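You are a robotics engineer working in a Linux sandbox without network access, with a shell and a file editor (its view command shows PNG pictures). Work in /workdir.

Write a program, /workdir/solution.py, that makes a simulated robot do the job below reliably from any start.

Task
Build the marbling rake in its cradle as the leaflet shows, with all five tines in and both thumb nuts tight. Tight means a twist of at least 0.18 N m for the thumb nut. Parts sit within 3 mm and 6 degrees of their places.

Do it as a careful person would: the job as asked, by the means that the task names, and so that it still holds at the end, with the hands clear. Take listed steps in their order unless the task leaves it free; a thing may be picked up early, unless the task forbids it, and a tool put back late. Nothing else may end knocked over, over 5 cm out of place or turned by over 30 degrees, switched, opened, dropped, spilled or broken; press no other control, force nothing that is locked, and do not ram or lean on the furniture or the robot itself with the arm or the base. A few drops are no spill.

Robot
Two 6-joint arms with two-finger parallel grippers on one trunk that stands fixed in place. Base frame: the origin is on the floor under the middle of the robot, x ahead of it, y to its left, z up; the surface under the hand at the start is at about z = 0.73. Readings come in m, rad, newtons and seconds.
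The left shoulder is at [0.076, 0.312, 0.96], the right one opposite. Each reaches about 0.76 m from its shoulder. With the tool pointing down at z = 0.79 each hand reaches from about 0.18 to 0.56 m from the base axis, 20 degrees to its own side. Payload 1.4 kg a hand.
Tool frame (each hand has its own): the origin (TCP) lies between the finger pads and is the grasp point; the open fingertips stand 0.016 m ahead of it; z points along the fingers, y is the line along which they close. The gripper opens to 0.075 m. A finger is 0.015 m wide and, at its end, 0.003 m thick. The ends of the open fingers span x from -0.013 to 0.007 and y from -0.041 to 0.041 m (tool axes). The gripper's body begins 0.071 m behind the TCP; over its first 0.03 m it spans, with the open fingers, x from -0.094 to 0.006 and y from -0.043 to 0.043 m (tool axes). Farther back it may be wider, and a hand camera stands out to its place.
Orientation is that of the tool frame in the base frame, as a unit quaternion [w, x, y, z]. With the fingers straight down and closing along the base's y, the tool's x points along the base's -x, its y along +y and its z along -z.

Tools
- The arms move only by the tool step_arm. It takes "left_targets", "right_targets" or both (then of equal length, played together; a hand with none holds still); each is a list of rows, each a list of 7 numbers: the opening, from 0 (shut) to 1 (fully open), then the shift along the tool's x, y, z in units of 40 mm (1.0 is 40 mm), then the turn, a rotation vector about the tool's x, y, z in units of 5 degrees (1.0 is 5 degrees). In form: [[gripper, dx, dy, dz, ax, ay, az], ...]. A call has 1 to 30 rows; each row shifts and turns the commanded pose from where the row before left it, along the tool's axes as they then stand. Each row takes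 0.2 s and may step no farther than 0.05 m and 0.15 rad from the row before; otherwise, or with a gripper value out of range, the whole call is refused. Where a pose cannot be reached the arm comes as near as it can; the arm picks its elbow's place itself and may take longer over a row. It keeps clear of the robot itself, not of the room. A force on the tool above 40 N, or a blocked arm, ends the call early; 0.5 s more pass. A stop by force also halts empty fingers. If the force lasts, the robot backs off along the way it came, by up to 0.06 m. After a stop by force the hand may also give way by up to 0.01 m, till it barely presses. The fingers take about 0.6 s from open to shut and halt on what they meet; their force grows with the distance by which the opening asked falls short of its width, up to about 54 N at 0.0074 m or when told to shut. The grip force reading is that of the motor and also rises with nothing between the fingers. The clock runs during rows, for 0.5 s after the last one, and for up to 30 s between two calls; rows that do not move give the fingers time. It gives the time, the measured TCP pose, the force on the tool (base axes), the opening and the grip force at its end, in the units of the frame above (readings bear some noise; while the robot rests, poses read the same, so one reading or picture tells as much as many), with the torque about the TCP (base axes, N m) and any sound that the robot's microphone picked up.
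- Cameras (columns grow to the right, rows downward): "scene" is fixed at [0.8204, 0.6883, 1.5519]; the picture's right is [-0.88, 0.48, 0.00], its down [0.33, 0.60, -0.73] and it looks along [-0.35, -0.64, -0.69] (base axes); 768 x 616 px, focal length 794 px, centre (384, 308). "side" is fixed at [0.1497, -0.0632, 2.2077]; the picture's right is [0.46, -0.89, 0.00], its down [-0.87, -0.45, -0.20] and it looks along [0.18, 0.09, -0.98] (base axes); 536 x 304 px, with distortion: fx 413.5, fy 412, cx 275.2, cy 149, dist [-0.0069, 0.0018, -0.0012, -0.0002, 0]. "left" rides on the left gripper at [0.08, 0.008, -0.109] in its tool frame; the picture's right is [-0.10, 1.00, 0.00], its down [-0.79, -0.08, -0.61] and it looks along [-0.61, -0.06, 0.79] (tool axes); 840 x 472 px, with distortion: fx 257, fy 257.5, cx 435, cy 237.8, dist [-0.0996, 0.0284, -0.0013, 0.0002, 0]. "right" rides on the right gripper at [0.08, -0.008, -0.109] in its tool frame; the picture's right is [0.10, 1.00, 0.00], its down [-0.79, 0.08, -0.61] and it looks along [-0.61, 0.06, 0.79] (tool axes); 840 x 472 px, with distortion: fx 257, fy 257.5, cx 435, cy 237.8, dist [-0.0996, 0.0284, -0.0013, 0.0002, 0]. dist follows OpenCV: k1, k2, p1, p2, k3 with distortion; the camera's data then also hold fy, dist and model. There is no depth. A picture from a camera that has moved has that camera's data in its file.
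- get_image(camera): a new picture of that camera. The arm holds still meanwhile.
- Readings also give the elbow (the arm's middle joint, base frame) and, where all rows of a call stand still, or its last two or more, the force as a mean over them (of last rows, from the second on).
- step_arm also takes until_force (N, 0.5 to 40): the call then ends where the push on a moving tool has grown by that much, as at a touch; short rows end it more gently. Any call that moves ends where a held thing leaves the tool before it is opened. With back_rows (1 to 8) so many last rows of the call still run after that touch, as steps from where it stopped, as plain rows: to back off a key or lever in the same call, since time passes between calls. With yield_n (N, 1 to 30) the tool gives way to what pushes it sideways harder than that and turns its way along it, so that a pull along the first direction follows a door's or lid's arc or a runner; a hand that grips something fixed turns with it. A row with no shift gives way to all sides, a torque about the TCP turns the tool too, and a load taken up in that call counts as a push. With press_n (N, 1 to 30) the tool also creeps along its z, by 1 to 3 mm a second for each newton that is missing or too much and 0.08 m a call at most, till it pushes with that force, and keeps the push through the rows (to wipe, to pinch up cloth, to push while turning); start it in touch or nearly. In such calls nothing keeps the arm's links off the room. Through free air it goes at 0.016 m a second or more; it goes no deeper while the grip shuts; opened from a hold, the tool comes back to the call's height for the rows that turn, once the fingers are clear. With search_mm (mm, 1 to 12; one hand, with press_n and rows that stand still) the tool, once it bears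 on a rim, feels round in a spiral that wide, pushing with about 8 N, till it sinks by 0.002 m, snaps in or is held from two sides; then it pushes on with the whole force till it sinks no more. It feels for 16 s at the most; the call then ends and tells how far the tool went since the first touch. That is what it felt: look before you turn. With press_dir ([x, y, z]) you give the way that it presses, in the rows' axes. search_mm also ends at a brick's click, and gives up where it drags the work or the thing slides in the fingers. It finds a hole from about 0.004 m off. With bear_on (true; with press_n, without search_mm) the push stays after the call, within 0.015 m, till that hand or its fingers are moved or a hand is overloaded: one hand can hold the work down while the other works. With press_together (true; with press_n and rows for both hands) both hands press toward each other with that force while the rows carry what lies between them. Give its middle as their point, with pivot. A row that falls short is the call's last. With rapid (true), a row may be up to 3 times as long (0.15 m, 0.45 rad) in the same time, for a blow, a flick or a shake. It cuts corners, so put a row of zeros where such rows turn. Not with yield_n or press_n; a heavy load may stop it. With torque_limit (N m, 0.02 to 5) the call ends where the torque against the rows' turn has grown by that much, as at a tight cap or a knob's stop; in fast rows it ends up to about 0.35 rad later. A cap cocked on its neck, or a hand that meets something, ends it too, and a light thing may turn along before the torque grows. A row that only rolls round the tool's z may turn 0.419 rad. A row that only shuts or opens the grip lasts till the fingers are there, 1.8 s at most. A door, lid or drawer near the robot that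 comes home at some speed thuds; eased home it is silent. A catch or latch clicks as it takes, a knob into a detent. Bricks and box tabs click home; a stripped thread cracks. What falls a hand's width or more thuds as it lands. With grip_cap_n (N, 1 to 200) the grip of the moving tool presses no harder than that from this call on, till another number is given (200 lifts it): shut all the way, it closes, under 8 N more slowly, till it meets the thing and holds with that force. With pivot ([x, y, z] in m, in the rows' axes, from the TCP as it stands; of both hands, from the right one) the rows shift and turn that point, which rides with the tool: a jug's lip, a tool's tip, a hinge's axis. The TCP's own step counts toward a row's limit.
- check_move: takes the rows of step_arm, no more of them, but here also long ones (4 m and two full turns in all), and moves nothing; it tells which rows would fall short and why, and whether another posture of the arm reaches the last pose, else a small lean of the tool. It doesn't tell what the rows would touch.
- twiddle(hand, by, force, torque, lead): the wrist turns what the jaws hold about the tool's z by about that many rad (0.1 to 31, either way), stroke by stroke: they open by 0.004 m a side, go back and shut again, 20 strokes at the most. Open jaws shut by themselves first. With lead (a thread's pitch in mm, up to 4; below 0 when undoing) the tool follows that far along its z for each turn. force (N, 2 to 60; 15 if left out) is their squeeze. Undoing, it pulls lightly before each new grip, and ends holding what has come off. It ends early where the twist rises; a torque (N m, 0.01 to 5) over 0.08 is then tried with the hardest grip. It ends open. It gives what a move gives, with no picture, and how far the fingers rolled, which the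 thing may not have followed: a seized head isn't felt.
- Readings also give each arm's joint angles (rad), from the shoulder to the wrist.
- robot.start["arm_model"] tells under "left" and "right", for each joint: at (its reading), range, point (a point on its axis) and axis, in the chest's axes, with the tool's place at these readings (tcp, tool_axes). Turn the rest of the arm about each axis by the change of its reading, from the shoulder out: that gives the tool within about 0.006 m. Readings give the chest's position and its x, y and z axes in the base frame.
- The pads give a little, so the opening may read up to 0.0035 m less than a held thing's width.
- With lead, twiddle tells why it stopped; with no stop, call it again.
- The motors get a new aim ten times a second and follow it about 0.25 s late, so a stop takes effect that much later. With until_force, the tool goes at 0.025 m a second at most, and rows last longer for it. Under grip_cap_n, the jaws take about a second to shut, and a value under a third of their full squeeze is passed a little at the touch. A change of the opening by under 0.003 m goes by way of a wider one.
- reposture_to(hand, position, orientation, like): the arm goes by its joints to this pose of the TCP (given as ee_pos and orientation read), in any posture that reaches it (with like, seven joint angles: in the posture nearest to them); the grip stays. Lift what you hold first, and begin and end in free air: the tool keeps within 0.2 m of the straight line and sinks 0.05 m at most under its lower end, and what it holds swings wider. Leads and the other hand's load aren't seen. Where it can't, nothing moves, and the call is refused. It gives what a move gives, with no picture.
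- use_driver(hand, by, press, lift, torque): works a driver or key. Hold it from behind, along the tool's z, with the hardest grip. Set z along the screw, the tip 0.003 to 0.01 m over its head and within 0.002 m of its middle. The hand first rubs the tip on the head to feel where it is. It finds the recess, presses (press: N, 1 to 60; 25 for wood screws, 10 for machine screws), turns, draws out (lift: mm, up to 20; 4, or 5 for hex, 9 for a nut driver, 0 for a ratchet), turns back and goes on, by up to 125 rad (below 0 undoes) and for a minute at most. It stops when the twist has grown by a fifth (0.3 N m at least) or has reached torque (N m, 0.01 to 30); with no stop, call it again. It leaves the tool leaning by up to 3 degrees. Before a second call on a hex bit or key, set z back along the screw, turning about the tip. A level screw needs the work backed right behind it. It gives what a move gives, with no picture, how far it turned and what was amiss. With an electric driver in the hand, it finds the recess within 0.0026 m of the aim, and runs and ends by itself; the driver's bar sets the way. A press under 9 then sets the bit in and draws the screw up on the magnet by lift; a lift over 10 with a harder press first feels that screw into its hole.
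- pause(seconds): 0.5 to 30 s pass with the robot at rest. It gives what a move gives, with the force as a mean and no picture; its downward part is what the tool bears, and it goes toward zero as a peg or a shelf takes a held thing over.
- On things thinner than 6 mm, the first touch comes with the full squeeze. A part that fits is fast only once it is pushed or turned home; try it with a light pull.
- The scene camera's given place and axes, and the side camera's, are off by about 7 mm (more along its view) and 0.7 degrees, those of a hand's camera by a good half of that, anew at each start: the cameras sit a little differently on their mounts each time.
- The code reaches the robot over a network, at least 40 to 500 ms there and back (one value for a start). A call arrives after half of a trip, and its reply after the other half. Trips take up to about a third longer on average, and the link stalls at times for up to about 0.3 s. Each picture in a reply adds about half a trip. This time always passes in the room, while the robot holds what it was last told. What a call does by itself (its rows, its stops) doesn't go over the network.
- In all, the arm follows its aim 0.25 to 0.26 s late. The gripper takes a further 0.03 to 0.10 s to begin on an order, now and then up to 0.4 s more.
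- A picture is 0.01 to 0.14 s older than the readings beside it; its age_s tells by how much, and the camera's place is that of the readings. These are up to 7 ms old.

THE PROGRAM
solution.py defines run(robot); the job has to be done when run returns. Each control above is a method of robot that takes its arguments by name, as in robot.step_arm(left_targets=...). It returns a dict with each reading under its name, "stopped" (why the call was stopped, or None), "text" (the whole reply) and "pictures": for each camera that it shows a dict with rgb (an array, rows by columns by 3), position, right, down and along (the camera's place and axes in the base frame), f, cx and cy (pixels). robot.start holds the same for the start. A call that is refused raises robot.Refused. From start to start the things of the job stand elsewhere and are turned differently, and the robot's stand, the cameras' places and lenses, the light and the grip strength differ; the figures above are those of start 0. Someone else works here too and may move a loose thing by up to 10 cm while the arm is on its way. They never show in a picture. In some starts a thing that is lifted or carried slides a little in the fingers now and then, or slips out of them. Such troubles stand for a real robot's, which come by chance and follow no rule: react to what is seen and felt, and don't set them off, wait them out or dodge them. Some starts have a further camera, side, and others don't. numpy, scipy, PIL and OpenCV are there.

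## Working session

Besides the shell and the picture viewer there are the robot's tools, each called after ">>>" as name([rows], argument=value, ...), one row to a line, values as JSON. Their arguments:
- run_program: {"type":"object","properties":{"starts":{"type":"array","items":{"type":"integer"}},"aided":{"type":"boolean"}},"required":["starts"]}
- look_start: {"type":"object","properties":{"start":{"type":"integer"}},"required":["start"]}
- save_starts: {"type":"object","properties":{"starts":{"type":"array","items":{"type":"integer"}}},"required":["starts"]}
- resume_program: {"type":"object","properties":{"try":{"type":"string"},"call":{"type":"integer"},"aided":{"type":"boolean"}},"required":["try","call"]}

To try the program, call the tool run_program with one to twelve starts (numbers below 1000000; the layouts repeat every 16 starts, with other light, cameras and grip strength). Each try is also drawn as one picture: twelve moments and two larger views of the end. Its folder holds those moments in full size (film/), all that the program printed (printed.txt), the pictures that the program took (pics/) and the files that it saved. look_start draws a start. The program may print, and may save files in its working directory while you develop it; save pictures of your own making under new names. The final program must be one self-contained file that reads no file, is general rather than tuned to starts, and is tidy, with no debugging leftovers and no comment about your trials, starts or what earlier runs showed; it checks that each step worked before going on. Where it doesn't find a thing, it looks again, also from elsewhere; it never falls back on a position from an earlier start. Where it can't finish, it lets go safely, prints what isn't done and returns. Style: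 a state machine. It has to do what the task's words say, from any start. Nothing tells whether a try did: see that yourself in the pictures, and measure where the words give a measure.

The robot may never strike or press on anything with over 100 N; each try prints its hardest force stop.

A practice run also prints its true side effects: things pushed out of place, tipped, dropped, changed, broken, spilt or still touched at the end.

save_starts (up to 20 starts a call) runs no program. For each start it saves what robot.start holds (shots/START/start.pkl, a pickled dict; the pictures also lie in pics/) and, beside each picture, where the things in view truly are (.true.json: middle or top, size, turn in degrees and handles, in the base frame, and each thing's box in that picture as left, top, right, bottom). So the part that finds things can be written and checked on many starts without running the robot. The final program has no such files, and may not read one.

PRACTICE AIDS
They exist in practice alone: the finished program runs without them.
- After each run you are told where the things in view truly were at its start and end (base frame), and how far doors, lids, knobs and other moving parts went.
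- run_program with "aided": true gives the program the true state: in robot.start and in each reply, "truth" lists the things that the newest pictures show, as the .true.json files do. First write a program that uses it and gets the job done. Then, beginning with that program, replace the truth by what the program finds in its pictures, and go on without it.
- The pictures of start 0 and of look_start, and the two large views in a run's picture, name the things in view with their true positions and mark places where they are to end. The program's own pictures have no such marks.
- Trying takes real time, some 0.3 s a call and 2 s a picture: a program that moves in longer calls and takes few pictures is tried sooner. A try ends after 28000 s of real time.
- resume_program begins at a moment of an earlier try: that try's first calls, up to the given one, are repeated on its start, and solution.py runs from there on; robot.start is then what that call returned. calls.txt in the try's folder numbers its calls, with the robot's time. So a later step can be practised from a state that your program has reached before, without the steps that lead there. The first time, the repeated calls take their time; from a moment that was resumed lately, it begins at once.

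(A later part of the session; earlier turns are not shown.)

```bash
cd /workdir && cat src/c_arm.py
```

```text
# ---------------------------------------------------------------- the arms

class Chain:
    """An arm's nominal kinematics, in the base frame."""

    MOVING = [0, 1, 3, 4, 5, 6]

    def __init__(self, model, chest):
        self.rest = np.array(model["at"])[self.MOVING]
        self.low, self.high = np.array(model["range"])[self.MOVING].T
        self.points = carry(chest, np.array(model["point"])[self.MOVING])
        axes = np.array(model["axis"])[self.MOVING] @ chest[:3, :3].T
        self.axes = axes / np.linalg.norm(axes, axis=1, keepdims=True)
        self.crosses = np.array([np.cross(np.eye(3), axis) for axis in self.axes])
        self.tool = chest @ pose_of(model["tcp"], np.array(model["tool_axes"]).T)

    def forward(self, joints):
        """The tool's pose, and the joints' points and axes."""
        angles = (joints - self.rest)[:, None, None]
        spins = np.eye(3) + np.sin(angles) * self.crosses + (1 - np.cos(angles)) * (self.crosses @ self.crosses)
        steps = np.tile(np.eye(4), (6, 1, 1))
        steps[:, :3, :3] = spins
        steps[:, :3, 3] = self.points - np.einsum("kij,kj->ki", spins, self.points)
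        links = np.array(list(itertools.accumulate(steps, np.matmul)))
        points = np.einsum("kij,kj->ki", links[:, :3, :3], self.points) + links[:, :3, 3]
        return links[-1] @ self.tool, points, np.einsum("kij,kj->ki", links[:, :3, :3], self.axes)

    def jacobian(self, joints, point=(0, 0, 0)):
        tool, points, axes = self.forward(joints)
        return tool, np.vstack([np.cross(axes, carry(tool, point) - points).T, axes.T])

    def elbow_up(self, tools):
        """Joint angles for an array of poses, in closed form; where they are out of reach the elbow is straight."""
        normal, roll_axis = self.axes[1], self.axes[5]
        outward = np.cross(normal, UP)
        wrist = self.points[5] + roll_axis * ((self.points[4] - self.points[5]) @ roll_axis)
        moves = tools @ inverse(self.tool)
        wrists, rolls = moves[..., :3, :] @ np.r_[wrist, 1] - self.points[0], moves[..., :3, :3] @ roll_axis
        outwards = wrists * (1, 1, 0) / np.linalg.norm(wrists[..., :2], axis=-1, keepdims=True)

        def in_plane(vectors, out):
            return vectors[..., 2] + 1j * (vectors * out).sum(-1)

        shoulder, upper, fore, hand = in_plane(np.diff([*self.points[:4], wrist], axis=0), outward)
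        pitch = np.angle(in_plane(rolls, outwards) / in_plane(roll_axis, outward))
        span = in_plane(wrists, outwards) - hand * np.exp(1j * pitch) - shoulder
        bend = np.arccos(np.clip((abs(span) ** 2 - abs(upper) ** 2 - abs(fore) ** 2) / (2 * abs(upper * fore)), -1, 1))
        lift = np.angle(span / upper / (abs(upper) + abs(fore) * np.exp(1j * bend)))
        bend -= np.angle(fore / upper)
        normals = np.cross(UP, outwards)
        hinge, marks = np.cross(normals, rolls), moves[..., :3, :3] @ self.axes[4]
        return self.rest + np.stack([
            self.axes[0, 2] * np.arctan2(outwards @ normal, outwards @ outward), lift, bend, wrapped(pitch - lift - bend),
            np.arcsin(roll_axis @ normal) - np.arcsin(np.clip((rolls * normals).sum(-1), -1, 1)),
            wrapped(np.arctan2((np.cross(hinge, marks) * rolls).sum(-1), (hinge * marks).sum(-1)) + self.rest[5]) - self.rest[5]], -1)

    def solve(self, target, joints):
        """Joint angles for the target near the given ones, or None."""
        scale = np.array([1, 1, 1, 0.2, 0.2, 0.2])
        last = np.inf
        for count in range(40):
            tool, slopes = self.jacobian(joints)
            miss = twist_between(tool, target) * scale
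            size = np.linalg.norm(miss)
            if size < 2e-5:
                return joints
            if count > 6 and size > 0.97 * last:
                break
            last, slopes = size, slopes * scale[:, None]
            step = np.linalg.solve(slopes.T @ slopes + 2e-5 * np.eye(6), slopes.T @ miss)
            joints = np.clip(joints + step * min(1, 0.4 / abs(step).max()), self.low, self.high)
        return None


class Calibration:
    """A Kalman filter for where the tool and its camera truly are, given the motors' angles."""

    OFFSETS, SAG, PLAY, BASE, FLANGE, MOUNT = (slice(0, 6), slice(6, 8), slice(8, 14), slice(14, 20),
                                               slice(20, 23), slice(23, 26))
    PLAY_SIZE = np.array([2.0, 2.0, 2.0, 3.0, 3.0, 4.0]) * 1e-3

    def __init__(self, chain, jig_in_base, mount):
        self.chain, self.base, self.mount = chain, inverse(jig_in_base), mount
        self.state = np.zeros(26)
        self.covariance = np.diag(np.r_[0.012, 0.02, 0.02, 0.04, 0.04, 0.06, 0.02, 0.02, self.PLAY_SIZE,
                                        0.015, 0.015, 0.006, 0.008, 0.012, 0.015, [0.003] * 3, [0.006] * 3] ** 2)
        self.last_joints = None

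    def _parts(self, joints, state):
        _, points, _ = self.chain.forward(joints)
        overhang = np.linalg.norm(points[3, :2] - points[1:3, :2], axis=1) / 0.25 - (1.6, 0.9)
        offsets = state[self.OFFSETS] + state[self.PLAY]
        offsets[1:3] += state[self.SAG] * overhang
        base = self.base @ displaced(np.eye(4), state[self.BASE], self.chain.points[0])
        return offsets, base, pose_of(state[self.FLANGE])

    def tool(self, joints, state=None):
        offsets, base, flange = self._parts(joints, self.state if state is None else state)
        return base @ self.chain.forward(joints + offsets)[0] @ flange

    def camera_in_tool(self, state=None):
        return displaced(self.mount, np.r_[0, 0, 0, (self.state if state is None else state)[self.MOUNT]], FINGERTIP)

    def camera(self, joints, state=None):
        return self.tool(joints, state) @ self.camera_in_tool(state)

    def jacobian(self, joints, point):
        offsets, base, flange = self._parts(joints, self.state)
        slopes = self.chain.jacobian(joints + offsets, carry(flange, point))[1]
        return np.kron(np.eye(2), base[:3, :3]) @ slopes

    def postures(self, tools):
        """Rough motor angles for an array of poses."""
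        offsets, base, flange = self._parts(self.chain.rest, self.state)
        return self.chain.elbow_up(inverse(base) @ tools @ inverse(flange)) - self.state[self.OFFSETS]

    def joints_for(self, tool, near):
        """Motor angles that truly bring the tool to the pose, or None."""
        for _ in range(2):
            offsets, base, flange = self._parts(near, self.state)
            found = self.chain.solve(inverse(base) @ tool @ inverse(flange), near + offsets)
            if found is None:
                return None
            near = found - offsets
        return near

    def _slopes(self, joints, state):
        camera = self.camera(joints, state)
        return camera, np.array([twist_between(camera, self.camera(joints, state + 1e-5 * unit)) / 1e-5
                                 for unit in np.eye(len(state))]).T

    def predict(self, joints):
        """The camera's expected pose and the covariance of its twist."""
        if self.last_joints is not None:
            kept = np.ones(len(self.state))
            kept[self.PLAY] = 0.85 * np.exp(-abs(joints - self.last_joints).max() / 0.4)
            self.state *= kept
            self.covariance *= np.outer(kept, kept)
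            self.covariance[self.PLAY, self.PLAY] += np.diag((1 - kept[self.PLAY] ** 2) * self.PLAY_SIZE ** 2)
        self.last_joints = joints
        return self.belief(joints)

    def belief(self, joints):
        camera, slopes = self._slopes(joints, self.state)
        return camera, slopes @ self.covariance @ slopes.T + spread(0.3 * MM, 0.001)

    def update(self, joints, camera, information):
        """Takes in a camera pose that was measured with this information matrix."""
        noise = np.linalg.inv(information + spread(1.0, 1.0)) + spread(0.05 * MM, 2e-4)
        state = self.state
        for _ in range(3):
            expected, slopes = self._slopes(joints, state)
            gain = self.covariance @ slopes.T @ np.linalg.inv(slopes @ self.covariance @ slopes.T + noise)
            state = self.state + gain @ (twist_between(expected, camera) + slopes @ (state - self.state))
        rest = np.eye(len(state)) - gain @ slopes
        self.state, self.covariance = state, rest @ self.covariance @ rest.T + gain @ noise @ gain.T


class Setback(Exception):
    """A step did not work out; the state machine decides how to go on."""


class Interrupted(Setback):
    """The robot ended a move early."""


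class Arm:
    """Moves one hand to true poses, allowing for the friction in its soft joints, and takes its pictures."""

    FRICTION = np.array([6.2, 15.0, 5.0, 4.0, 4.5, 5.5]) * 1e-3
    BACKLASH = 0.0028

    def __init__(self, robot, side, jig_in_base):
        self.robot, self.side, self.sign = robot, side, 1 if side == "left" else -1
        start = robot.start
        self.first_view = View(start["pictures"][side])
        self.chain = Chain(start["arm_model"][side], pose_of(start["chest position"], np.array(start["chest axes"]).T))
        self.joints = np.array(start[side + "_joint angles"])[Chain.MOVING]
        self.take(start)
        self.aim, self.bias = self.joints.copy(), np.zeros(6)
        self.command = self.chain.forward(self.aim)[0]
        mount = inverse(self.command) @ self.first_view.pose
        self.calibration = Calibration(self.chain, jig_in_base, mount)
        self.grip, self.held, self.parked, self.calibrated = 1.0, None, True, False

    def take(self, reply, aims=()):
        """Reads the joints from a reply; the first link trails its motor by the backlash."""
        self.reply = reply
        joints = np.array(reply[self.side + "_joint angles"])[Chain.MOVING]
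        tool, slopes = self.chain.jacobian(joints)
        slopes = slopes[:3]
        miss = np.array(reply[self.side + "_ee_pos"]) - tool[:3, 3]
        joints += slopes.T @ np.linalg.solve(slopes @ slopes.T + 0.03 * np.eye(3), miss)
        link = self.joints[0]
        for aim in aims:
            link = np.clip(link, aim[0] - 2 * self.FRICTION[0], aim[0] + 2 * self.FRICTION[0])
        joints[0] = np.clip(link, joints[0] - self.BACKLASH, joints[0] + self.BACKLASH)
        self.joints = joints
        self.opening = float(reply[self.side + "_width"])

    @property
    def tool(self):
        return self.calibration.tool(self.joints)

    def joints_for(self, tool, near=None):
        return self.calibration.joints_for(tool, self.joints if near is None else near)

    def posture(self, tool):
        """Joint angles for the tool's pose with the elbow up, or None."""
        return self.joints_for(tool, np.clip(self.calibration.postures(tool), self.chain.low, self.chain.high))

    def ease(self, tools):
        """How well the arm takes each of an array of poses: 1 with room to spare, 0 at a joint's or the reach's end."""
        joints = self.calibration.postures(tools)
        room = np.minimum(joints - self.chain.low, self.chain.high - joints).min(-1)
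        return np.minimum(np.minimum(room, (joints[..., 2] - 0.42) / 2) / 0.25, 1)

    def raised(self, joints, angle):
        """The joint angles with the shoulder drawn up and the hand's lean kept."""
        return np.clip(joints + angle * np.array([0, -1, 0, 1, 0, 0]), self.chain.low + 0.03, self.chain.high - 0.03)

    def play(self, aims, grips=None, **options):
        """Runs through joint aims, one row each unless a step is too long for that."""
        rows, marks, pose = [], [], self.command
        for aim, grip in zip(aims, [self.grip] * len(aims) if grips is None else grips):
            start, target = pose, self.chain.forward(aim)[0]
            whole = twist_between(start, target)
            count = int(max(np.linalg.norm(whole[:3]) / 0.048, np.linalg.norm(whole[3:]) / 0.145)) + 1
            for k in range(1, count + 1):
                following = displaced(start, whole * k / count)
                step = inverse(pose) @ following
                rows.append([float(v) for v in (grip, *step[:3, 3] / 0.04, *turn_vector(step[:3, :3]) / (5 * DEG))])
                marks.append((following, aim, grip))
                pose = following
        for first in range(0, len(rows), 30):
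            reply = self.robot.step_arm(**{self.side + "_targets": rows[first:first + 30]}, **options)
            self.take(reply, [aim for _, aim, _ in marks[first:first + 30]])
            self.command, self.aim, self.grip = marks[first:first + 30][-1]
            if reply["stopped"]:
                self.relax("the commanded pose is now the measured one" in reply["stopped"])
                raise Interrupted(f"the {self.side} arm was stopped: {reply['stopped']}")

    def relax(self, done):
        """Sets the commanded pose to where the hand is, unless the robot has done so."""
        self.aim = self.joints.copy()
        self.command = self.chain.forward(self.aim)[0]
        if not done:
            x, y, z, w = Rotation.from_matrix(self.command[:3, :3]).as_quat()
            self.take(self.robot.reposture_to(hand=self.side, position=self.command[:3, 3].tolist(),
                                              orientation=[float(v) for v in (w, x, y, z)],
                                              like=self.reply[self.side + "_joint angles"]))

    def aims_along(self, path):
        """Joint aims that draw the joints along a path of joint angles, against their friction."""
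        aims, ways, last = [], np.zeros(6), self.joints
        for joints in path:
            moving = abs(joints - last) > 0.0005
            ways, last = np.where(moving, np.sign(joints - last), ways), np.where(moving, joints, last)
            aims.append(joints + self.bias + ways * self.FRICTION)
        return aims

    def follow(self, path, free=True):
        """Follows joint angles; in free air, what is missed at the end corrects later aims."""
        self.play(self.aims_along(path))
        if free:
            self.bias = np.clip(self.bias + np.clip(0.5 * (path[-1] - self.joints), -0.004, 0.004), -0.025, 0.025)

    def line(self, target, step=0.02, point=(0, 0, 0)):
        """Joint angles along a straight line of a point of the tool, easing out at the end."""
        start, near = self.tool, self.joints
        whole = twist_between(start, target, point)
        count = int(max(np.linalg.norm(whole[:3]), 0.22 * np.linalg.norm(whole[3:])) / step) + 1
        path = []
        for share in [*np.arange(1, count) / count, 1 - 0.45 / count, 1 - 0.1 / count, 1]:
            near = self.joints_for(displaced(start, whole * share, carry(start, point)), near)
            if near is None:
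                raise Setback(f"the {self.side} arm cannot reach along a line")
            path.append(near)
        return path

    def glide(self, target, step=0.02, point=(0, 0, 0), free=True):
        self.follow(self.line(target, step, point), free)

    def swing(self, corners):
        """Moves through joint angles on straight lines between them, easing into each."""
        path, start = [], self.joints
        for end in corners:
            distance = np.linalg.norm((self.calibration.tool(end) - self.calibration.tool(start))[:3, 3])
            count = int(max(abs(end - start).max() / 0.1, distance / 0.03)) + 3
            path += [start + share * (end - start) for share in np.sin(np.arange(1, count + 1) / count * np.pi / 2)]
            start = end
        self.follow(path)

    def misses(self, target, point, tolerance):
        return abs(twist_between(self.tool, target, point) / tolerance).max() > 1

    def settle(self, target, point, tolerance, rounds=4):
        """Brings a point of the tool to its place, within a tolerance for each part of the twist.

        The large joints stick and slip, so the last millimetres are left to the wrist where it can make them.
        """
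        for _ in range(rounds):
            if not self.misses(target, point, tolerance):
                return
            miss = twist_between(self.tool, target, point) / tolerance
            slopes = self.calibration.jacobian(self.joints, point) / tolerance[:, None]
            for free in ([3, 4, 5], [0, 3, 4, 5], [0, 2, 3, 4, 5], [0, 1, 2, 3, 4, 5]):
                change = np.zeros(6)
                change[free] = np.linalg.lstsq(slopes[:, free], miss, rcond=None)[0]
                if abs(miss - slopes @ change).max() < 0.6:
                    break
            change[abs(change) * abs(slopes).max(0) < 0.25] = 0
            self.follow([self.joints + 0.6 * change, self.joints + change])

    def set_grip(self, opening, **options):
        self.play([self.joints + self.bias] * 2, [float(np.clip(opening / FULL_OPENING, 0, 1))] * 2, **options)

    def bodies_at(self, tool, opening=None):
        held = [(self.held.shape, tool @ self.held.in_hand)] if self.held else []
        return hand_bodies(tool, self.opening if opening is None else opening) + [(CAMERA_HOUSING, tool)] + held

    def bodies(self):
        return self.bodies_at(self.tool)

    def links(self):
        """(shape, pose) of the upper arm and the forearm."""
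        _, points, axes = self.chain.forward(self.joints)
        ways = np.diff(points[1:4], axis=0) - np.outer(np.diff(points[1:4], axis=0) @ axes[1], axes[1])
        ways /= np.linalg.norm(ways, axis=1, keepdims=True)
        return [(ARM_LINK, self.calibration.base @ pose_of(point, np.c_[way, axes[1], np.cross(way, axes[1])]))
                for point, way in zip(points[1:], ways)]

    def holds(self, width):
        return -4 * MM < self.opening - width < 2 * MM

    def mount_camera(self, views):
        """Corrects the camera's place on the hand by where pictures show the open fingertips; False if they do not."""
        view, across = self.first_view, np.array([0, self.opening + FINGERTIP_THICKNESS, 0])
        view.pose = self.calibration.mount
        greys = [other.rgb.astype(np.float32).mean(2) for other in [view] + views]
        pixels = []
        for side in (-0.99, 0.99):
            found = (fingertip_pixel(grey, view.project(FINGERTIP + side * across / 2)) for grey in greys + [np.max(greys, axis=0)])
            found = np.array([pixel for pixel in found if pixel is not None]).reshape(-1, 2)
            agreeing = np.linalg.norm(found - found[:, None], axis=2) < 0.5
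            if agreeing.sum() == len(found):
                return False
            pixels.append(found[agreeing[agreeing.sum(1).argmax()]].mean(0))
        first, second = view.rays(pixels)
        depths = np.linalg.lstsq(np.c_[-first, second], across, rcond=None)[0]
        offset = view.eye + (depths[0] * first + depths[1] * second) / 2 - FINGERTIP
        if np.linalg.norm(offset) > 0.02:
            return False
        self.calibration.mount[:3, 3] -= offset
        self.calibration.state[Calibration.FLANGE] += offset
        return True

    def look(self, things, other_arm):
        """Takes a picture and places it against the jig, which the things and the other arm may hide in part."""
        view = View(self.robot.get_image(camera=self.side)["pictures"][self.side])
        view.pose, view.doubt = self.calibration.predict(self.joints)
        view.blockers = [body for body in self.bodies() if body[0] is not CAMERA_HOUSING] + other_arm
        rough = np.sqrt(view.doubt[3:, 3:].trace()) > 0.03
        fit = Fit(JIG, np.eye(4), [view], 2 * view.doubt, view.eye, things)
        fit.solve(0.8 if rough else 0.68, 5 if rough else 2, (10, 8, 6, 6, 4, 4, 3, 2, 1.5) if rough else (4, 3, 2, 1.5))
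        view.support = fit.support
        view.placed = fit.support > 0.55 and fit.count > (300 if rough else 40)
        if view.placed:
            self.calibration.update(self.joints, inverse(fit.pose) @ view.pose, fit.information)
            view.pose, view.doubt = self.calibration.belief(self.joints)
        view.blockers = hand_bodies(self.tool, self.opening) + other_arm
        return view
```

```bash
cd /workdir && f=runs/022_start4/dev.txt; n=$(grep -n "== SCREW" $f | head -1 | cut -d: -f1); sed -n "$n,\$p" $f | grep -v "^[0-9]* [lr] \|measure" | sed 's/ truth=.*//; s/rake=.*//' | cut -c1-330 | awk 'NR>30' | head -130
```

```text
   gauge support=0.82 count=68 reckoned=6.95 change=-0.25 
   stroke turned=-109 gap=6.42 T=0.11
   stroke turned=-109 gap=6.04 T=0.12
   stroke turned=-109 gap=5.66 T=0.15
   stroke turned=-109 gap=5.28 T=0.09
   gauge support=0.76 count=74 reckoned=5.31 change=0.0 
   stroke turned=-109 gap=4.93 T=0.15
   stroke turned=-109 gap=4.55 T=0.14
   stroke turned=-109 gap=4.17 T=0.09
   stroke turned=-109 gap=3.8 T=0.15
   gauge support=0.74 count=69 reckoned=3.82 change=0.06 
   stroke turned=-109 gap=3.47 T=0.11
   stroke turned=-109 gap=3.09 T=0.11
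   stroke turned=-109 gap=2.71 T=0.11
   stroke turned=-109 gap=2.33 T=0.11
   gauge support=0.79 count=71 reckoned=2.36 change=-0.09 
   stroke turned=-109 gap=1.92 T=0.11
   stroke turned=-109 gap=1.55 T=0.12
   gauge support=0.73 count=70 reckoned=1.56 change=-0.14 
   stroke turned=-109 gap=1.1 T=0.1
   stroke turned=-109 gap=0.72 T=0.12
   gauge support=0.8 count=71 reckoned=0.74 change=-0.03 
   stroke turned=-109 gap=0.34 T=0.1
   stroke turned=-17 gap=0.28 T=0.13
== SCREW thumb nut c491 t1098
   spanner side=left lean=30 heading=60 sweep=110
   gauge support=0.77 count=65 reckoned=0.42 change=-0.08 
   gauge support=0.75 count=69 reckoned=0.38 change=-0.04 
   stroke turned=-57 gap=0.16 T=0.18
== SCREW thumb nut c502 t1121
   spanner side=right lean=30 heading=90 sweep=110
   gauge support=0.87 count=66 reckoned=0.29 change=0.11 
   gauge support=0.86 count=66 reckoned=0.37 change=-0.07 
   stroke turned=-81 gap=0.05 T=0.11
== SCREW thumb nut c515 t1147
   spanner side=left lean=30 heading=60 sweep=110
   gauge support=0.8 count=65 reckoned=0.18 change=-0.04 
   gauge support=0.77 count=70 reckoned=0.18 change=-0.08 
   stroke turned=-59 gap=-0.07 T=0.09
== SCREW thumb nut c527 t1171
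   spanner side=right lean=30 heading=90 sweep=110
   gauge support=0.8 count=69 reckoned=0.06 change=0.03 
   gauge support=0.75 count=68 reckoned=0.09 change=-0.14 
   stroke turned=-56 gap=-0.19 T=0.09
== SCREW thumb nut c539 t1195
   spanner side=left lean=30 heading=60 sweep=110
   gauge support=0.82 count=67 reckoned=-0.05 change=0.0 
   gauge support=0.81 count=70 reckoned=-0.03 change=-0.02 
-2:0.24 -4:0.32 -7:0.35 -10:0.32 -13:0.53 -15:0.48 -18:0.50 -21:0.55 -24:0.60 -26:0.63 1:-0.22 1:-0.38 2:-0.53 4:-0.47 5:-0.46 7:-0.45 -1:0.33 -3:0.49 -6:0.61 -8:0.72 -11:0.83 1:-0.20 1:-0.41 2:-0.53 3:-0.56 5:-0.54 6:-0.56 -1:0.34 -2:0.56 -5:0.73    stroke turned=-60 gap=-0.25 T=0.73
== SCREW thumb nut c581 t1264
   spanner side=right lean=30 heading=90 sweep=110
   gauge support=0.77 count=68 reckoned=-0.18 change=0.01 
   gauge support=0.8 count=65 reckoned=-0.16 change=0.11 
-1:0.21 -4:0.33 -6:0.29 -10:0.31 -13:0.34 -15:0.34 -19:0.30 -22:0.37 -24:0.40 -28:0.29 -30:0.36 -34:0.37 -37:0.36 -40:0.35    stroke turned=-120 gap=-0.51 T=0.35
-2:0.29 -4:0.39 -7:0.42 -10:0.39 -13:0.40 -16:0.38 -19:0.46 -22:0.45 -24:0.40 -27:0.55 -31:0.47 -33:0.51 -36:0.56 -39:0.59 -42:0.58 -45:0.63 1:-0.16 1:-0.33 2:-0.45 3:-0.48 5:-0.49 6:-0.47 -1:0.24 -3:0.55 -6:0.61 -9:0.67 -12:0.66 -13:0.92 1:-0.13 1:-0.37 2:-0.55 3:-0.47 5:-0.48 6:-0.51 -1:0.37 -3:0.71    stroke turned=-50 gap=-0
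== SCREW thumb nut c652 t1387
== SLACKEN thumb nut c652 t1387
   spanner side=right lean=30 heading=90 sweep=110
   gauge support=0.87 count=61 reckoned=-0.09 change=0.15 
   gauge support=0.88 count=70 reckoned=0.03 change=-0.06 
   stroke turned=109 gap=0.37 T=-0.23
   stroke turned=109 gap=0.75 T=-0.19
   gauge support=0.83 count=69 reckoned=0.8 change=-0.17 
   stroke turned=58 gap=0.9 T=-0.08
   spanner side=left lean=30 heading=60 sweep=110
   gauge support=0.86 count=68 reckoned=-0.1 change=0.07 
   gauge support=0.76 count=70 reckoned=-0.05 change=0.04 
   stroke turned=110 gap=0.35 T=-0.09
   stroke turned=110 gap=0.74 T=-0.06
   gauge support=0.79 count=69 reckoned=0.76 change=-0.24 
   stroke turned=83 gap=0.9 T=-0.11
Setback: a thumb nut jammed without getting tight
== RECOVER thumb nut c699 t1508
== SEEK thumb nut c701 t1510
== CHOOSE thumb nut c701 t1510
== SCREW thumb nut c701 t1510
   spanner side=left lean=30 heading=60 sweep=110
   gauge support=0.81 count=66 reckoned=0.91 change=0.03 
   gauge support=0.77 count=68 reckoned=0.94 change=0.05 
   stroke turned=-110 gap=0.59 T=0.1
   stroke turned=-54 gap=0.4 T=0.16
== SCREW thumb nut c718 t1556
   spanner side=right lean=30 heading=90 sweep=110
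   gauge support=0.73 count=65 reckoned=0.9 change=0.04 
   gauge support=0.82 count=70 reckoned=0.93 change=-0.09 
   stroke turned=-109 gap=0.5 T=0.1
-2:0.28 -4:0.31 -7:0.39 -10:0.33 -13:0.53 -15:0.45 -18:0.53 -21:0.50 -24:0.58 -27:0.60 -30:0.66 1:-0.20 1:-0.53 2:-0.50 3:-0.51 5:-0.54 6:-0.49 -1:0.37 -3:0.59 -5:0.71 -8:0.67 -11:0.76 -14:0.76 -17:0.86 1:-0.14 1:-0.34 2:-0.50 3:-0.53 4:-0.65 6:-0.63 -1:0.32 -3:0.60 -5:0.73    stroke turned=-87 gap=0.19 T=0.73
== SCREW thumb nut c768 t1683
   spanner side=left lean=30 heading=60 sweep=110
   gauge support=0.85 count=69 reckoned=0.43 change=0.08 
   gauge support=0.82 count=70 reckoned=0.52 change=-0.13 
   stroke turned=-108 gap=0.07 T=0.31
-2:0.17 -5:0.25 -8:0.26 -11:0.30 -14:0.28 -17:0.35 -20:0.32 -23:0.33 -26:0.35 -29:0.33 -31:0.42 -34:0.39 -38:0.35 -40:0.38 -43:0.37 -46:0.36 -48:0.59 -51:0.71 1:-0.14 1:-0.27 3:-0.40 4:-0.33 5:-0.26 7:-0.42 -2:0.27 -4:0.34 -7:0.48 -9:0.62 -12:0.67 -14:0.88 1:-0.08 1:-0.24 3:-0.29 4:-0.28 5:-0.30 7:-0.27 -2:0.33 -4:0.42 -7:0.36 -
== SCREW thumb nut c829 t1794
== SLACKEN thumb nut c829 t1794
   spanner side=right lean=30 heading=90 sweep=110
   gauge support=0.84 count=67 reckoned=-0.09 change=0.4 
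   gauge support=0.79 count=71 reckoned=0.33 change=-0.04 
== RECOVER thumb nut c842 t1819
== SEEK thumb nut c844 t1823
== CHOOSE thumb nut c844 t1823
== SCREW thumb nut c844 t1823
   spanner side=right lean=30 heading=90 sweep=110
   gauge support=0.88 count=67 reckoned=0.31 change=-0.02 
   gauge support=0.82 count=68 reckoned=0.32 change=-0.08 
-1:0.35 -2:0.86 1:-0.11 1:-0.50 2:-0.80 3:-0.59 5:-0.55 7:-0.56 -1:0.38 -2:0.82 1:-0.12 1:-0.40 2:-0.51 4:-0.50 6:-0.33 7:-0.52 -1:0.38 -2:0.85    stroke turned=7 gap=0.3 T=0.85
== SCREW thumb nut c876 t1871
== SLACKEN thumb nut c876 t1871
   spanner side=right lean=30 heading=90 sweep=110
   gauge support=0.91 count=67 reckoned=-0.1 change=-0.11 
   gauge support=0.81 count=66 reckoned=-0.16 change=-0.2 
   stroke turned=109 gap=0.1 T=-0.2
   stroke turned=109 gap=0.48 T=-0.22
   stroke turned=109 gap=0.86 T=-0.13
   stroke turned=11 gap=0.9 T=-0.12
   gauge support=0.81 count=71 reckoned=0.93 change=-0.1 
   spanner side=left lean=30 heading=60 sweep=110
   gauge support=0.87 count=66 reckoned=-0.09 change=0.06 
   gauge support=0.83 count=70 reckoned=-0.04 change=0.06 
   stroke turned=110 gap=0.38 T=-0.04
   stroke turned=110 gap=0.76 T=-0.05
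   gauge support=0.79 count=69 reckoned=0.79 change=-0.17 
   stroke turned=61 gap=0.9 T=-0.13
Setback: a thumb nut jammed without getting tight
== RECOVER thumb nut c925 t1990
== SEEK thumb nut c927 t1992
== CHOOSE thumb nut c927 t1992
== SCREW thumb nut c927 t1992
   spanner side=left lean=30 heading=60 sweep=110
   gauge support=0.81 count=69 reckoned=0.92 change=-0.11 
```

```bash
cd /workdir && for s in 4 9 23 26 0 8; do echo "--- $s"; grep -n "^Setback\|SLACKEN\|INSPECT\|SOUND" runs/022_start$s/dev.txt | cut -c1-130 | head -12; done
```

```text
--- 4
397:== SLACKEN thumb nut c652 t1387
418:Setback: a thumb nut jammed without getting tight
449:== SLACKEN thumb nut c829 t1794
456:Setback: the right arm was stopped: stopped in row 19 (right hand): the held thing left the tool; the commanded pose is now th
469:== SLACKEN thumb nut c876 t1871
491:Setback: a thumb nut jammed without getting tight
543:== SLACKEN thumb nut c1085 t2292
564:Setback: a thumb nut jammed without getting tight
609:== SLACKEN thumb nut c1285 t2820
630:Setback: a thumb nut jammed without getting tight
661:== SLACKEN thumb nut c1447 t3184
683:Setback: a thumb nut jammed without getting tight
--- 9
461:== SLACKEN thumb nut c775 t1586
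482:Setback: a thumb nut jammed without getting tight
518:Setback: the left arm was stopped: stopped in row 2 (left hand): the held thing left the tool; the commanded pose is now the m
531:== SLACKEN thumb nut c973 t1964
550:Setback: a thumb nut jammed without getting tight
602:Setback: the thumb nut did not come between the fingers
646:== SLACKEN thumb nut c1266 t2617
671:Setback: a thumb nut jammed without getting tight
729:== SLACKEN thumb nut c1480 t3107
749:Setback: a thumb nut jammed without getting tight
806:== SLACKEN thumb nut c1670 t3493
824:Setback: a thumb nut jammed without getting tight
--- 23
368:Setback: the thumb nut does not go into its place
514:== SLACKEN thumb nut c895 t1754
521:Setback: the right arm was stopped: stopped in row 18 (right hand): the held thing left the tool; the commanded pose is now th
534:== SLACKEN thumb nut c936 t1818
541:Setback: the right arm was stopped: stopped in row 18 (right hand): the held thing left the tool; the commanded pose is now th
554:== SLACKEN thumb nut c986 t1896
561:Setback: the right arm was stopped: stopped in row 19 (right hand): the held thing left the tool; the commanded pose is now th
574:== SLACKEN thumb nut c1034 t1970
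591:Setback: the right arm was stopped: stopped in row 24 (right hand): the held thing left the tool; the commanded pose is now th
622:== SLACKEN thumb nut c1235 t2350
639:Setback: the right arm was stopped: stopped in row 17 (right hand): the held thing left the tool; the commanded pose is now th
664:== SLACKEN thumb nut c1435 t2787
--- 26
392:== SLACKEN thumb nut c676 t1446
413:Setback: a thumb nut jammed without getting tight
457:== SLACKEN thumb nut c859 t1844
476:Setback: a thumb nut jammed without getting tight
513:== SLACKEN thumb nut c1024 t2200
520:Setback: the right arm was stopped: stopped in row 22 (right hand): the held thing left the tool; the commanded pose is now th
533:== SLACKEN thumb nut c1074 t2275
540:Setback: the right arm was stopped: stopped in row 26 (right hand): the held thing left the tool; the commanded pose is now th
553:== SLACKEN thumb nut c1122 t2379
560:Setback: the right arm was stopped: stopped in row 20 (right hand): the held thing left the tool; the commanded pose is now th
573:== SLACKEN thumb nut c1169 t2469
580:Setback: the right arm was stopped: stopped in row 20 (right hand): the held thing left the tool; the commanded pose is now th
--- 0
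402:== SLACKEN thumb nut c688 t1546
423:Setback: a thumb nut jammed without getting tight
457:Setback: the thumb nut did not come between the fingers
538:Setback: the thumb nut does not go into its place
593:Setback: the thumb nut does not go into its place
644:Setback: the thumb nut does not go into its place
647:Setback: the left arm was stopped: stopped in row 5 (left hand): the held thing left the tool; the commanded pose is now the m
662:Setback: the thumb nut is not where it was
681:Setback: a thumb nut is nowhere to be seen
686:Setback: the right arm finds no free way
708:Setback: a thumb nut is nowhere to be seen
728:Setback: the right arm was stopped: stopped in row 12 (right hand): the arm was blocked (forearm on something outside); the co
--- 8
31:Setback: a thumb nut is nowhere to be seen
312:Setback: the thumb nut did not come between the fingers
324:Setback: the right arm was stopped: stopped in row 2 (right hand): the force on the tool passed its limit at 40 N (the reading
327:Setback: the right arm was stopped: stopped in row 2 (right hand): the force on the tool passed its limit at 40 N (the reading
525:== SLACKEN thumb nut c899 t2003
546:Setback: a thumb nut jammed without getting tight
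549:Setback: the right arm was stopped: stopped in row 4 (right hand): the force on the tool passed its limit at 40 N (the reading
572:== SLACKEN thumb nut c1050 t2336
593:Setback: a thumb nut jammed without getting tight
600:Setback: the right arm was stopped: stopped in row 2 (right hand): the force on the tool passed its limit at 40 N (the reading
603:Setback: the right arm was stopped: stopped in row 3 (right hand): the force on the tool passed its limit at 40 N (the reading
659:Setback: the right arm was stopped: stopped in row 2 (right hand): the held thing left the tool; the commanded pose is now the
```

```bash
cd /workdir && for s in 9 23 26 0 8; do echo "--- $s"; f=runs/022_start$s/dev.txt; n=$(grep -n "== SLACKEN" $f | head -1 | cut -d: -f1); head -$n $f | tail -45 | grep -v "^[0-9]* [lr] \|measure\|gauge\|spanner" | sed 's/ truth=.*//; s/rake=.*//' | cut -c1-420 | tail -12; done
```

```text
--- 9
   stroke turned=-54 gap=0.05 T=0.13
== SCREW thumb nut c619 t1288
   stroke turned=-93 gap=-0.07 T=0.15
== SCREW thumb nut c631 t1312
   stroke turned=-51 gap=-0.19 T=0.14
== SCREW thumb nut c645 t1339
-2:0.26 -4:0.24 -7:0.40 -10:0.49 -13:0.45 -16:0.43 -18:0.51 -21:0.53 -24:0.61 1:-0.35 1:-0.34 3:-0.44 4:-0.42 6:-0.47 7:-0.53 -1:0.31 -3:0.49 -6:0.59 -9:0.65 -11:0.67 -14:0.68 -17:0.79 -19:0.93 1:-0.29 2:-0.41 3:-0.46 4:-0.49 5:-0.65 6:-0.61 -1:0.37 -2:0.58 -4:0.81    stroke turned=-57 gap=-0.25 T=0.81
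== SCREW thumb nut c691 t1423
-1:0.20 -4:0.27 -7:0.25 -10:0.26 -13:0.31 -16:0.33 -19:0.27 -22:0.33 -25:0.31 -28:0.32 -31:0.35 -33:0.36 -37:0.33 -39:0.36 -42:0.40 -45:0.35 -48:0.39 -51:0.37 -54:0.46 -57:0.38 -60:0.37 -64:0.36 -66:0.41 -69:0.44 -72:0.37 -76:0.38 -78:0.39 -82:0.43 -84:0.40 -88:0.41    stroke turned=-122 gap=-0.67 T=0.41
-1:0.30 -4:0.41 -6:0.47 -9:0.52 -12:0.52 -15:0.55 -18:0.61 1:-0.26 1:-0.43 3:-0.52 4:-0.44 6:-0.43 7:-0.43 -1:0.35 -3:0.51 -6:0.72 -9:0.53 -12:0.61 -14:0.64 -17:0.70 -20:0.73 -23:0.72 -25:0.78 -28:0.78 -31:0.84 1:-0.29 1:-0.42 2:-0.52 4:-0.61 5:-0.63 6:-0.68 -1:0.45 -2:0.68    stroke turned=-39 gap=-0.81 T=0.68
== SCREW thumb nut c775 t1586
== SLACKEN thumb nut c775 t1586
--- 23
   stroke turned=-52 gap=0.16 T=0.11
== SCREW thumb nut c753 t1479
   stroke turned=-55 gap=0.05 T=0.04
== SCREW thumb nut c764 t1504
   stroke turned=-75 gap=-0.07 T=0.16
== SCREW thumb nut c775 t1529
-2:0.25 -4:0.34 -7:0.37 -10:0.45 -13:0.58 -15:0.57 -19:0.49 -21:0.56 -24:0.56 -27:0.58 -30:0.65 1:-0.14 1:-0.34 2:-0.57 3:-0.43 5:-0.47 6:-0.45 -1:0.35 -3:0.56 -6:0.63 -9:0.64 -12:0.64 -15:0.70 -17:0.76 -20:0.92 1:-0.16 1:-0.34 2:-0.51 3:-0.51 4:-0.58 6:-0.70 -1:0.32 -3:0.63    stroke turned=-111 gap=-0.3 T=0.63
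== SCREW thumb nut c819 t1626
-2:0.29 -5:0.30 -7:0.32 -10:0.25 -14:0.30 -16:0.32 -20:0.27 -23:0.26 -26:0.31 -28:0.33 -31:0.30 -34:0.29 -37:0.28 -40:0.32 -43:0.32 -46:0.32 -49:0.37 -52:0.38 -55:0.39 -58:0.37 -61:0.36 -64:0.41 -67:0.40 -70:0.39 -73:0.40 -76:0.42 -79:0.43    stroke turned=-122 gap=-0.61 T=0.43
-1:0.34 -4:0.48 -7:0.50 -9:0.57 -12:0.50 -15:0.70 1:-0.17 1:-0.33 3:-0.44 4:-0.48 5:-0.45 7:-0.42 -1:0.26 -3:0.47 -6:0.53 -9:0.55 -12:0.60 -14:0.56 -17:0.59 -20:0.68 -23:0.74 -26:0.75 -29:0.69 -31:0.96 1:-0.22 1:-0.33 2:-0.50 3:-0.54 5:-0.60 6:-0.61 -1:0.29 -2:0.65    stroke turned=-37 gap=-0.74 T=0.65
== SCREW thumb nut c895 t1754
== SLACKEN thumb nut c895 t1754
--- 26
   stroke turned=-77 gap=0.04 T=0.15
== SCREW thumb nut c523 t1165
   stroke turned=-100 gap=-0.07 T=0.16
== SCREW thumb nut c535 t1195
   stroke turned=-72 gap=-0.19 T=0.15
== SCREW thumb nut c546 t1221
-2:0.18 -4:0.28 -7:0.32 -10:0.41 -13:0.41 -15:0.46 -18:0.51 -21:0.52 -24:0.58 -26:0.65 1:-0.23 2:-0.36 3:-0.42 4:-0.50 5:-0.49 7:-0.45 -1:0.24 -3:0.52 -5:0.54 -8:0.62 -11:0.66 -14:0.74 -16:0.79 -19:0.79 -23:0.76 -26:0.61 -30:0.55 -33:0.51 -35:0.58 -37:0.79 -40:0.84 1:-0.27 2:-0.35 3:-0.42 4:-0.49 5:-0.53 6:-0.67 -1:0.43 -3:0.56 -4:0.80    stroke turned=-69 gap=-0.39 T=0.8
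== SCREW thumb nut c597 t1304
-2:0.24 -5:0.26 -8:0.27 -11:0.27 -14:0.23 -16:0.28 -20:0.28 -22:0.32 -26:0.28 -28:0.37 -31:0.26 -34:0.30 -37:0.32 -40:0.30 -43:0.37 -46:0.35 -49:0.37 -52:0.38 -55:0.36 -58:0.35 -61:0.40 -64:0.38 -67:0.40 -70:0.39 -73:0.39 -76:0.33 -79:0.41 -82:0.44 -85:0.42 -87:0.48 -90:0.52 -94:0.52 -96:0.55 -99:0.52 -102:0.59    stroke turned=-122 gap=-0.58 T=0.59
-1:0.27 -3:0.52 -6:0.60 -8:0.62 1:-0.21 2:-0.43 3:-0.46 4:-0.48 6:-0.48 7:-0.50 -1:0.22 -3:0.55 -6:0.58 -8:0.61 -11:0.63 -14:0.64 -17:0.68 -20:0.72 -22:0.74 -25:0.80 -28:0.83 1:-0.21 2:-0.38 3:-0.48 4:-0.44 5:-0.54 7:-0.58 -1:0.43 -3:0.55 -5:0.74    stroke turned=-27 gap=-0.68 T=0.74
== SCREW thumb nut c676 t1446
== SLACKEN thumb nut c676 t1446
--- 0
   stroke turned=-50 gap=0.05 T=0.12
== SCREW thumb nut c535 t1236
   stroke turned=-75 gap=-0.07 T=0.11
== SCREW thumb nut c546 t1262
   stroke turned=-47 gap=-0.19 T=0.15
== SCREW thumb nut c560 t1289
-2:0.24 -5:0.30 -8:0.33 -10:0.35 -13:0.43 -16:0.52 -19:0.51 -22:0.58 -24:0.59 -27:0.64 1:-0.19 1:-0.33 2:-0.49 3:-0.54 5:-0.54 6:-0.47 -1:0.33 -3:0.54 -6:0.59 -9:0.63 -11:0.71 -15:0.65 -18:0.60 -21:0.56 -24:0.52 -27:0.64 -29:0.79 -32:0.97 1:-0.18 1:-0.40 2:-0.51 3:-0.52 4:-0.66 5:-0.63 -1:0.43 -2:0.66    stroke turned=-77 gap=-0.32 T=0.66
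== SCREW thumb nut c608 t1383
-2:0.19 -5:0.27 -8:0.25 -11:0.32 -14:0.32 -17:0.24 -19:0.28 -23:0.25 -25:0.34 -29:0.28 -31:0.30 -34:0.29 -37:0.29 -40:0.29 -43:0.38 -46:0.33 -49:0.33 -52:0.32 -55:0.29 -58:0.35 -61:0.37 -64:0.30 -67:0.37 -70:0.40 -73:0.38 -76:0.41 -79:0.45 -82:0.39    stroke turned=-122 gap=-0.62 T=0.39
-1:0.30 -4:0.43 -7:0.51 -10:0.48 -12:0.50 -15:0.55 -18:0.60 -21:0.61 1:-0.20 1:-0.40 3:-0.46 4:-0.51 6:-0.46 7:-0.44 -1:0.33 -3:0.54 -6:0.57 -9:0.60 -12:0.59 -14:0.70 -17:0.67 -20:0.69 -23:0.73 -26:0.78 -29:0.79 -32:0.82 1:-0.19 1:-0.37 2:-0.48 3:-0.60 5:-0.66 6:-0.65 -1:0.34 -2:0.68    stroke turned=-43 gap=-0.77 T=0.68
== SCREW thumb nut c688 t1546
== SLACKEN thumb nut c688 t1546
--- 8
   stroke turned=-56 gap=0.05 T=0.16
== SCREW thumb nut c747 t1728
   stroke turned=-60 gap=-0.06 T=0.11
== SCREW thumb nut c760 t1754
   stroke turned=-77 gap=-0.18 T=0.12
== SCREW thumb nut c775 t1783
-1:0.23 -4:0.36 -7:0.35 -9:0.46 -12:0.47 -15:0.48 -18:0.55 -21:0.59 -23:0.62 1:-0.24 1:-0.38 3:-0.53 4:-0.47 6:-0.48 7:-0.44 -1:0.26 -3:0.55 -5:0.57 -8:0.55 -11:0.65 -13:0.73 -17:0.75 -19:0.77 -22:0.85 1:-0.24 1:-0.55 2:-0.63 3:-0.63 5:-0.68 6:-0.66 -1:0.27 -2:0.71    stroke turned=-70 gap=-0.3 T=0.71
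== SCREW thumb nut c820 t1864
-2:0.25 -5:0.41 -8:0.29 -11:0.25 -14:0.24 -17:0.31 -20:0.26 -23:0.29 -26:0.27 -28:0.26 -32:0.28 -34:0.23 -38:0.27 -40:0.28 -43:0.31 -46:0.33 -49:0.32 -52:0.34 -55:0.31 -58:0.31 -61:0.31 -65:0.39    stroke turned=-111 gap=-0.57 T=0.39
-1:0.25 -4:0.37 -7:0.43 -10:0.46 -13:0.47 -15:0.42 -18:0.49 -21:0.48 -24:0.51 -27:0.50 -30:0.56 -32:0.54 -35:0.59 -38:0.66 1:-0.19 1:-0.26 2:-0.53 4:-0.54 5:-0.55 7:-0.53 -1:0.33 -3:0.50 -5:0.62 -8:0.58 -11:0.64 -14:0.70 -16:0.68 -19:0.74 -22:0.78 -24:1.14 1:-0.15 2:-0.36 2:-0.47 4:-0.53 5:-0.53 6:-0.63 -1:0.33 -2:0.69    stroke turned=-52 gap=-0.75 T=0.69
== SCREW thumb nut c899 t2003
== SLACKEN thumb nut c899 t2003
```

```bash
cd /workdir && sed -n '423,470p' runs/022_start0/dev.txt | cut -c1-260; echo ......; sed -n '636,665p' runs/022_start0/dev.txt | cut -c1-260
```

```text
Setback: a thumb nut jammed without getting tight
== RECOVER thumb nut c740 t1677
== SEEK thumb nut c742 t1680
== CHOOSE thumb nut c742 t1680
== SCREW thumb nut c742 t1680
   spanner side=right lean=35 heading=90 sweep=110
161 r gauge c746 0.83  [-0.2 -0.2 -0.3] 
   gauge support=0.7 count=61 reckoned=0.92 change=-0.07 rake=[ 0.7  0.4  0.  -0.1  0.1  1.7]
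162 r gauge c748 0.82  [-0.   0.6  0.3] 
   gauge support=0.77 count=76 reckoned=0.9 change=-0.14 rake=[ 0.8  0.4  0.  -0.3  0.1  2.7]
   stroke turned=-109 gap=0.44 T=0.2 truth=[(0.828, -7.0, 0), (0.827, 51.0, 0)]
   stroke turned=-10 gap=0.4 T=0.19 truth=[(0.828, -7.0, 0), (0.827, 41.0, 0)]
== SCREW thumb nut c760 t1723
   spanner side=left lean=30 heading=40 sweep=110
163 l gauge c764 0.89  [0.1 0.2 0.9] 
   gauge support=0.78 count=66 reckoned=0.92 change=0.03 rake=[ 0.6  0.   0.   0.1  0.1 -5.4]
164 l gauge c768 0.88  [ 0.3  0.1 -0.1] 
   gauge support=0.81 count=65 reckoned=0.98 change=-0.03 rake=[ 0.7  0.1  0.   0.1  0.1 -6.2]
   stroke turned=-109 gap=0.58 T=0.11 truth=[(0.829, -116.0, 1), (0.827, 41.0, 1)]
   stroke turned=-85 gap=0.28 T=0.12 truth=[(0.829, 159.0, 0), (0.827, 41.0, 1)]
== SCREW thumb nut c781 t1774
   spanner side=right lean=35 heading=90 sweep=110
165 r gauge c785 0.87  [ 0.2 -0.9 -0.2] 
   gauge support=0.83 count=67 reckoned=0.41 change=0.06 rake=[ 0.4 -0.2  0.  -0.1  0.   1. ]
166 r gauge c787 0.82  [-0.2  0.6  0.2] 
   gauge support=0.83 count=65 reckoned=0.47 change=-0.08 rake=[ 0.6 -0.4  0.  -0.2  0.1  2.8]
   STOP step_arm stopped in row 2 (right hand): the torque grew by the amount asked; the commanded pose is now the measured one
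-1:0.35 -4:0.51 -7:0.53 -9:0.58 -12:0.64 1:-0.16 1:-0.33 2:-0.52 4:-0.67 5:-0.52 7:-0.45 -1:0.33 -4:0.55 -7:0.63 -9:0.66 -12:0.72 -15:0.77 -17:0.82 1:-0.12 1:-0.40 2:-0.52 3:-0.62 4:-0.66 6:-0.61 -1:0.45 -3:0.72    stroke turned=-20 gap=0.36 T=0.72 truth=[(0.8
== SCREW thumb nut c818 t1848
   spanner side=left lean=30 heading=40 sweep=110
167 l gauge c822 0.85  [ 0.1 -0.3  0.1] 
   gauge support=0.62 count=62 reckoned=0.27 change=0.39 rake=[ 0.2 -0.4 -0.  -0.2  0.1  2.8]
168 l gauge c826 0.86  [-0.1 -0.1  0.1] 
   gauge support=0.84 count=69 reckoned=0.69 change=-0.25 rake=[ 0.5  0.3  0.  -0.1 -0.  -5.7]
Setback: the thumb nut did not come between the fingers
== RECOVER thumb nut c830 t1865
== SEEK thumb nut c832 t1867
171 l look_at c838 0.86  [-0.4  0.1  0.3] 
   exact kind=nut score=1.13 at=[-380.9  225.4  747.3] tilt=90 support=0.52 count=56 n=1 near=1 looks=1
172 r look_at c842 0.91  [-0.9 -0.6 -1. ] 
173 l look_at c845 0.92  [-0.1  0.4 -0.8] 
174 l look_at c847 0.91  [0.  0.6 0.7] 
   exact kind=nut score=0.82 at=[ -0.9  74.3 825.4] tilt=9 support=0.74 count=58 n=1 near=1 looks=1
== CHOOSE thumb nut c847 t1903
   plan part=thumb nut worth=1.0 arm=left g=84 heading=-2 lean=35 side=-7 fitting=True
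== TAKE thumb nut c847 t1906
175 l take c850 0.90  [-0.4 -1.3 -1.1] 
     measure handle 0.75/291 [-0.6 -0.2  0.2 10.1 11.   5. ] z 809.2
......
295 l bring_to_seat c1230 0.70  [-0.2  0.1 -1.6] held 0.84/63  [ 0.  -0.   0.   0.4  1.2 -0.6]
296 l align c1232 0.71  [ 0.2 -0.3  0.1] held 0.79/62  [ 0.   0.   0.  -0.4  0.2  0.2]
297 l align c1237 0.71  [-0.2 -0.5  0.8] held 0.83/64  [ 0.  -0.   0.   0.1 -0.1 -0.1]
298 l align c1242 0.73  [-0.1 -0.1  0. ] held 0.84/63  [ 0.  -0.   0.  -0.2  0.1  0.1]
299 l align c1247 0.71  [-0.   0.   0.3] held 0.81/63  [ 0.   0.   0.  -0.3  0.5  0.1]
300 l let_down c1249 0.74  [0.6 0.2 1. ] held 0.83/63  [ 0.  -0.   0.  -0.6  2.   0. ]
   down to=-7.0 off=[ 5.5 -2.4  2.2]
301 l bring_to_seat c1251 0.71  [-0.3  0.4 -2. ] held 0.84/62  [ 0.  -0.   0.  -0.3  2.1 -0.2]
Setback: the thumb nut does not go into its place
== RECOVER thumb nut c1251 t2724
   STOP step_arm stopped in row 5 (left hand): the held thing left the tool; the commanded pose is now the measured one
Setback: the left arm was stopped: stopped in row 5 (left hand): the held thing left the tool; the commanded pose is now the measured one
== RECOVER thumb nut c1253 t2729
== SEEK thumb nut c1256 t2732
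304 l look_at c1262 0.85  [ 0.1 -0.9  0.8] 
305 l look_at c1264 0.82  [-0.3  1.5 -0.4] 
   exact kind=nut score=0.82 at=[-387.3  252.4  742. ] tilt=39 support=0.39 count=99 n=2 near=0 looks=1
306 l look_at c1267 0.86  [-1.4 -1.  -0.3] 
307 l look_at c1269 0.88  [ 0.6  1.8 -0.2] 
   exact kind=nut score=0.78 at=[ -2.5  66.9 829.2] tilt=10 support=0.85 count=53 n=1 near=1 looks=1
== CHOOSE thumb nut c1269 t2768
   plan part=thumb nut worth=0.98 arm=left g=84 heading=31 lean=27 side=-9 fitting=True
== TAKE thumb nut c1269 t2771
308 l take c1272 0.82  [-1.  -1.2 -0.4] 
     measure handle 0.51/298 [ -1.8  -4.9   1.9  22.6  14.9 -71.5] z 811.1
     measure nut 0.24/75 [0. 0. 0. 0. 0. 0.] z 819.0
Setback: the thumb nut is not where it was
== RECOVER thumb nut c1272 t2779
== SEEK thumb nut c1274 t2782
311 l look_at c1280 0.81  [ 0.7  1.5 -0.4] 
```

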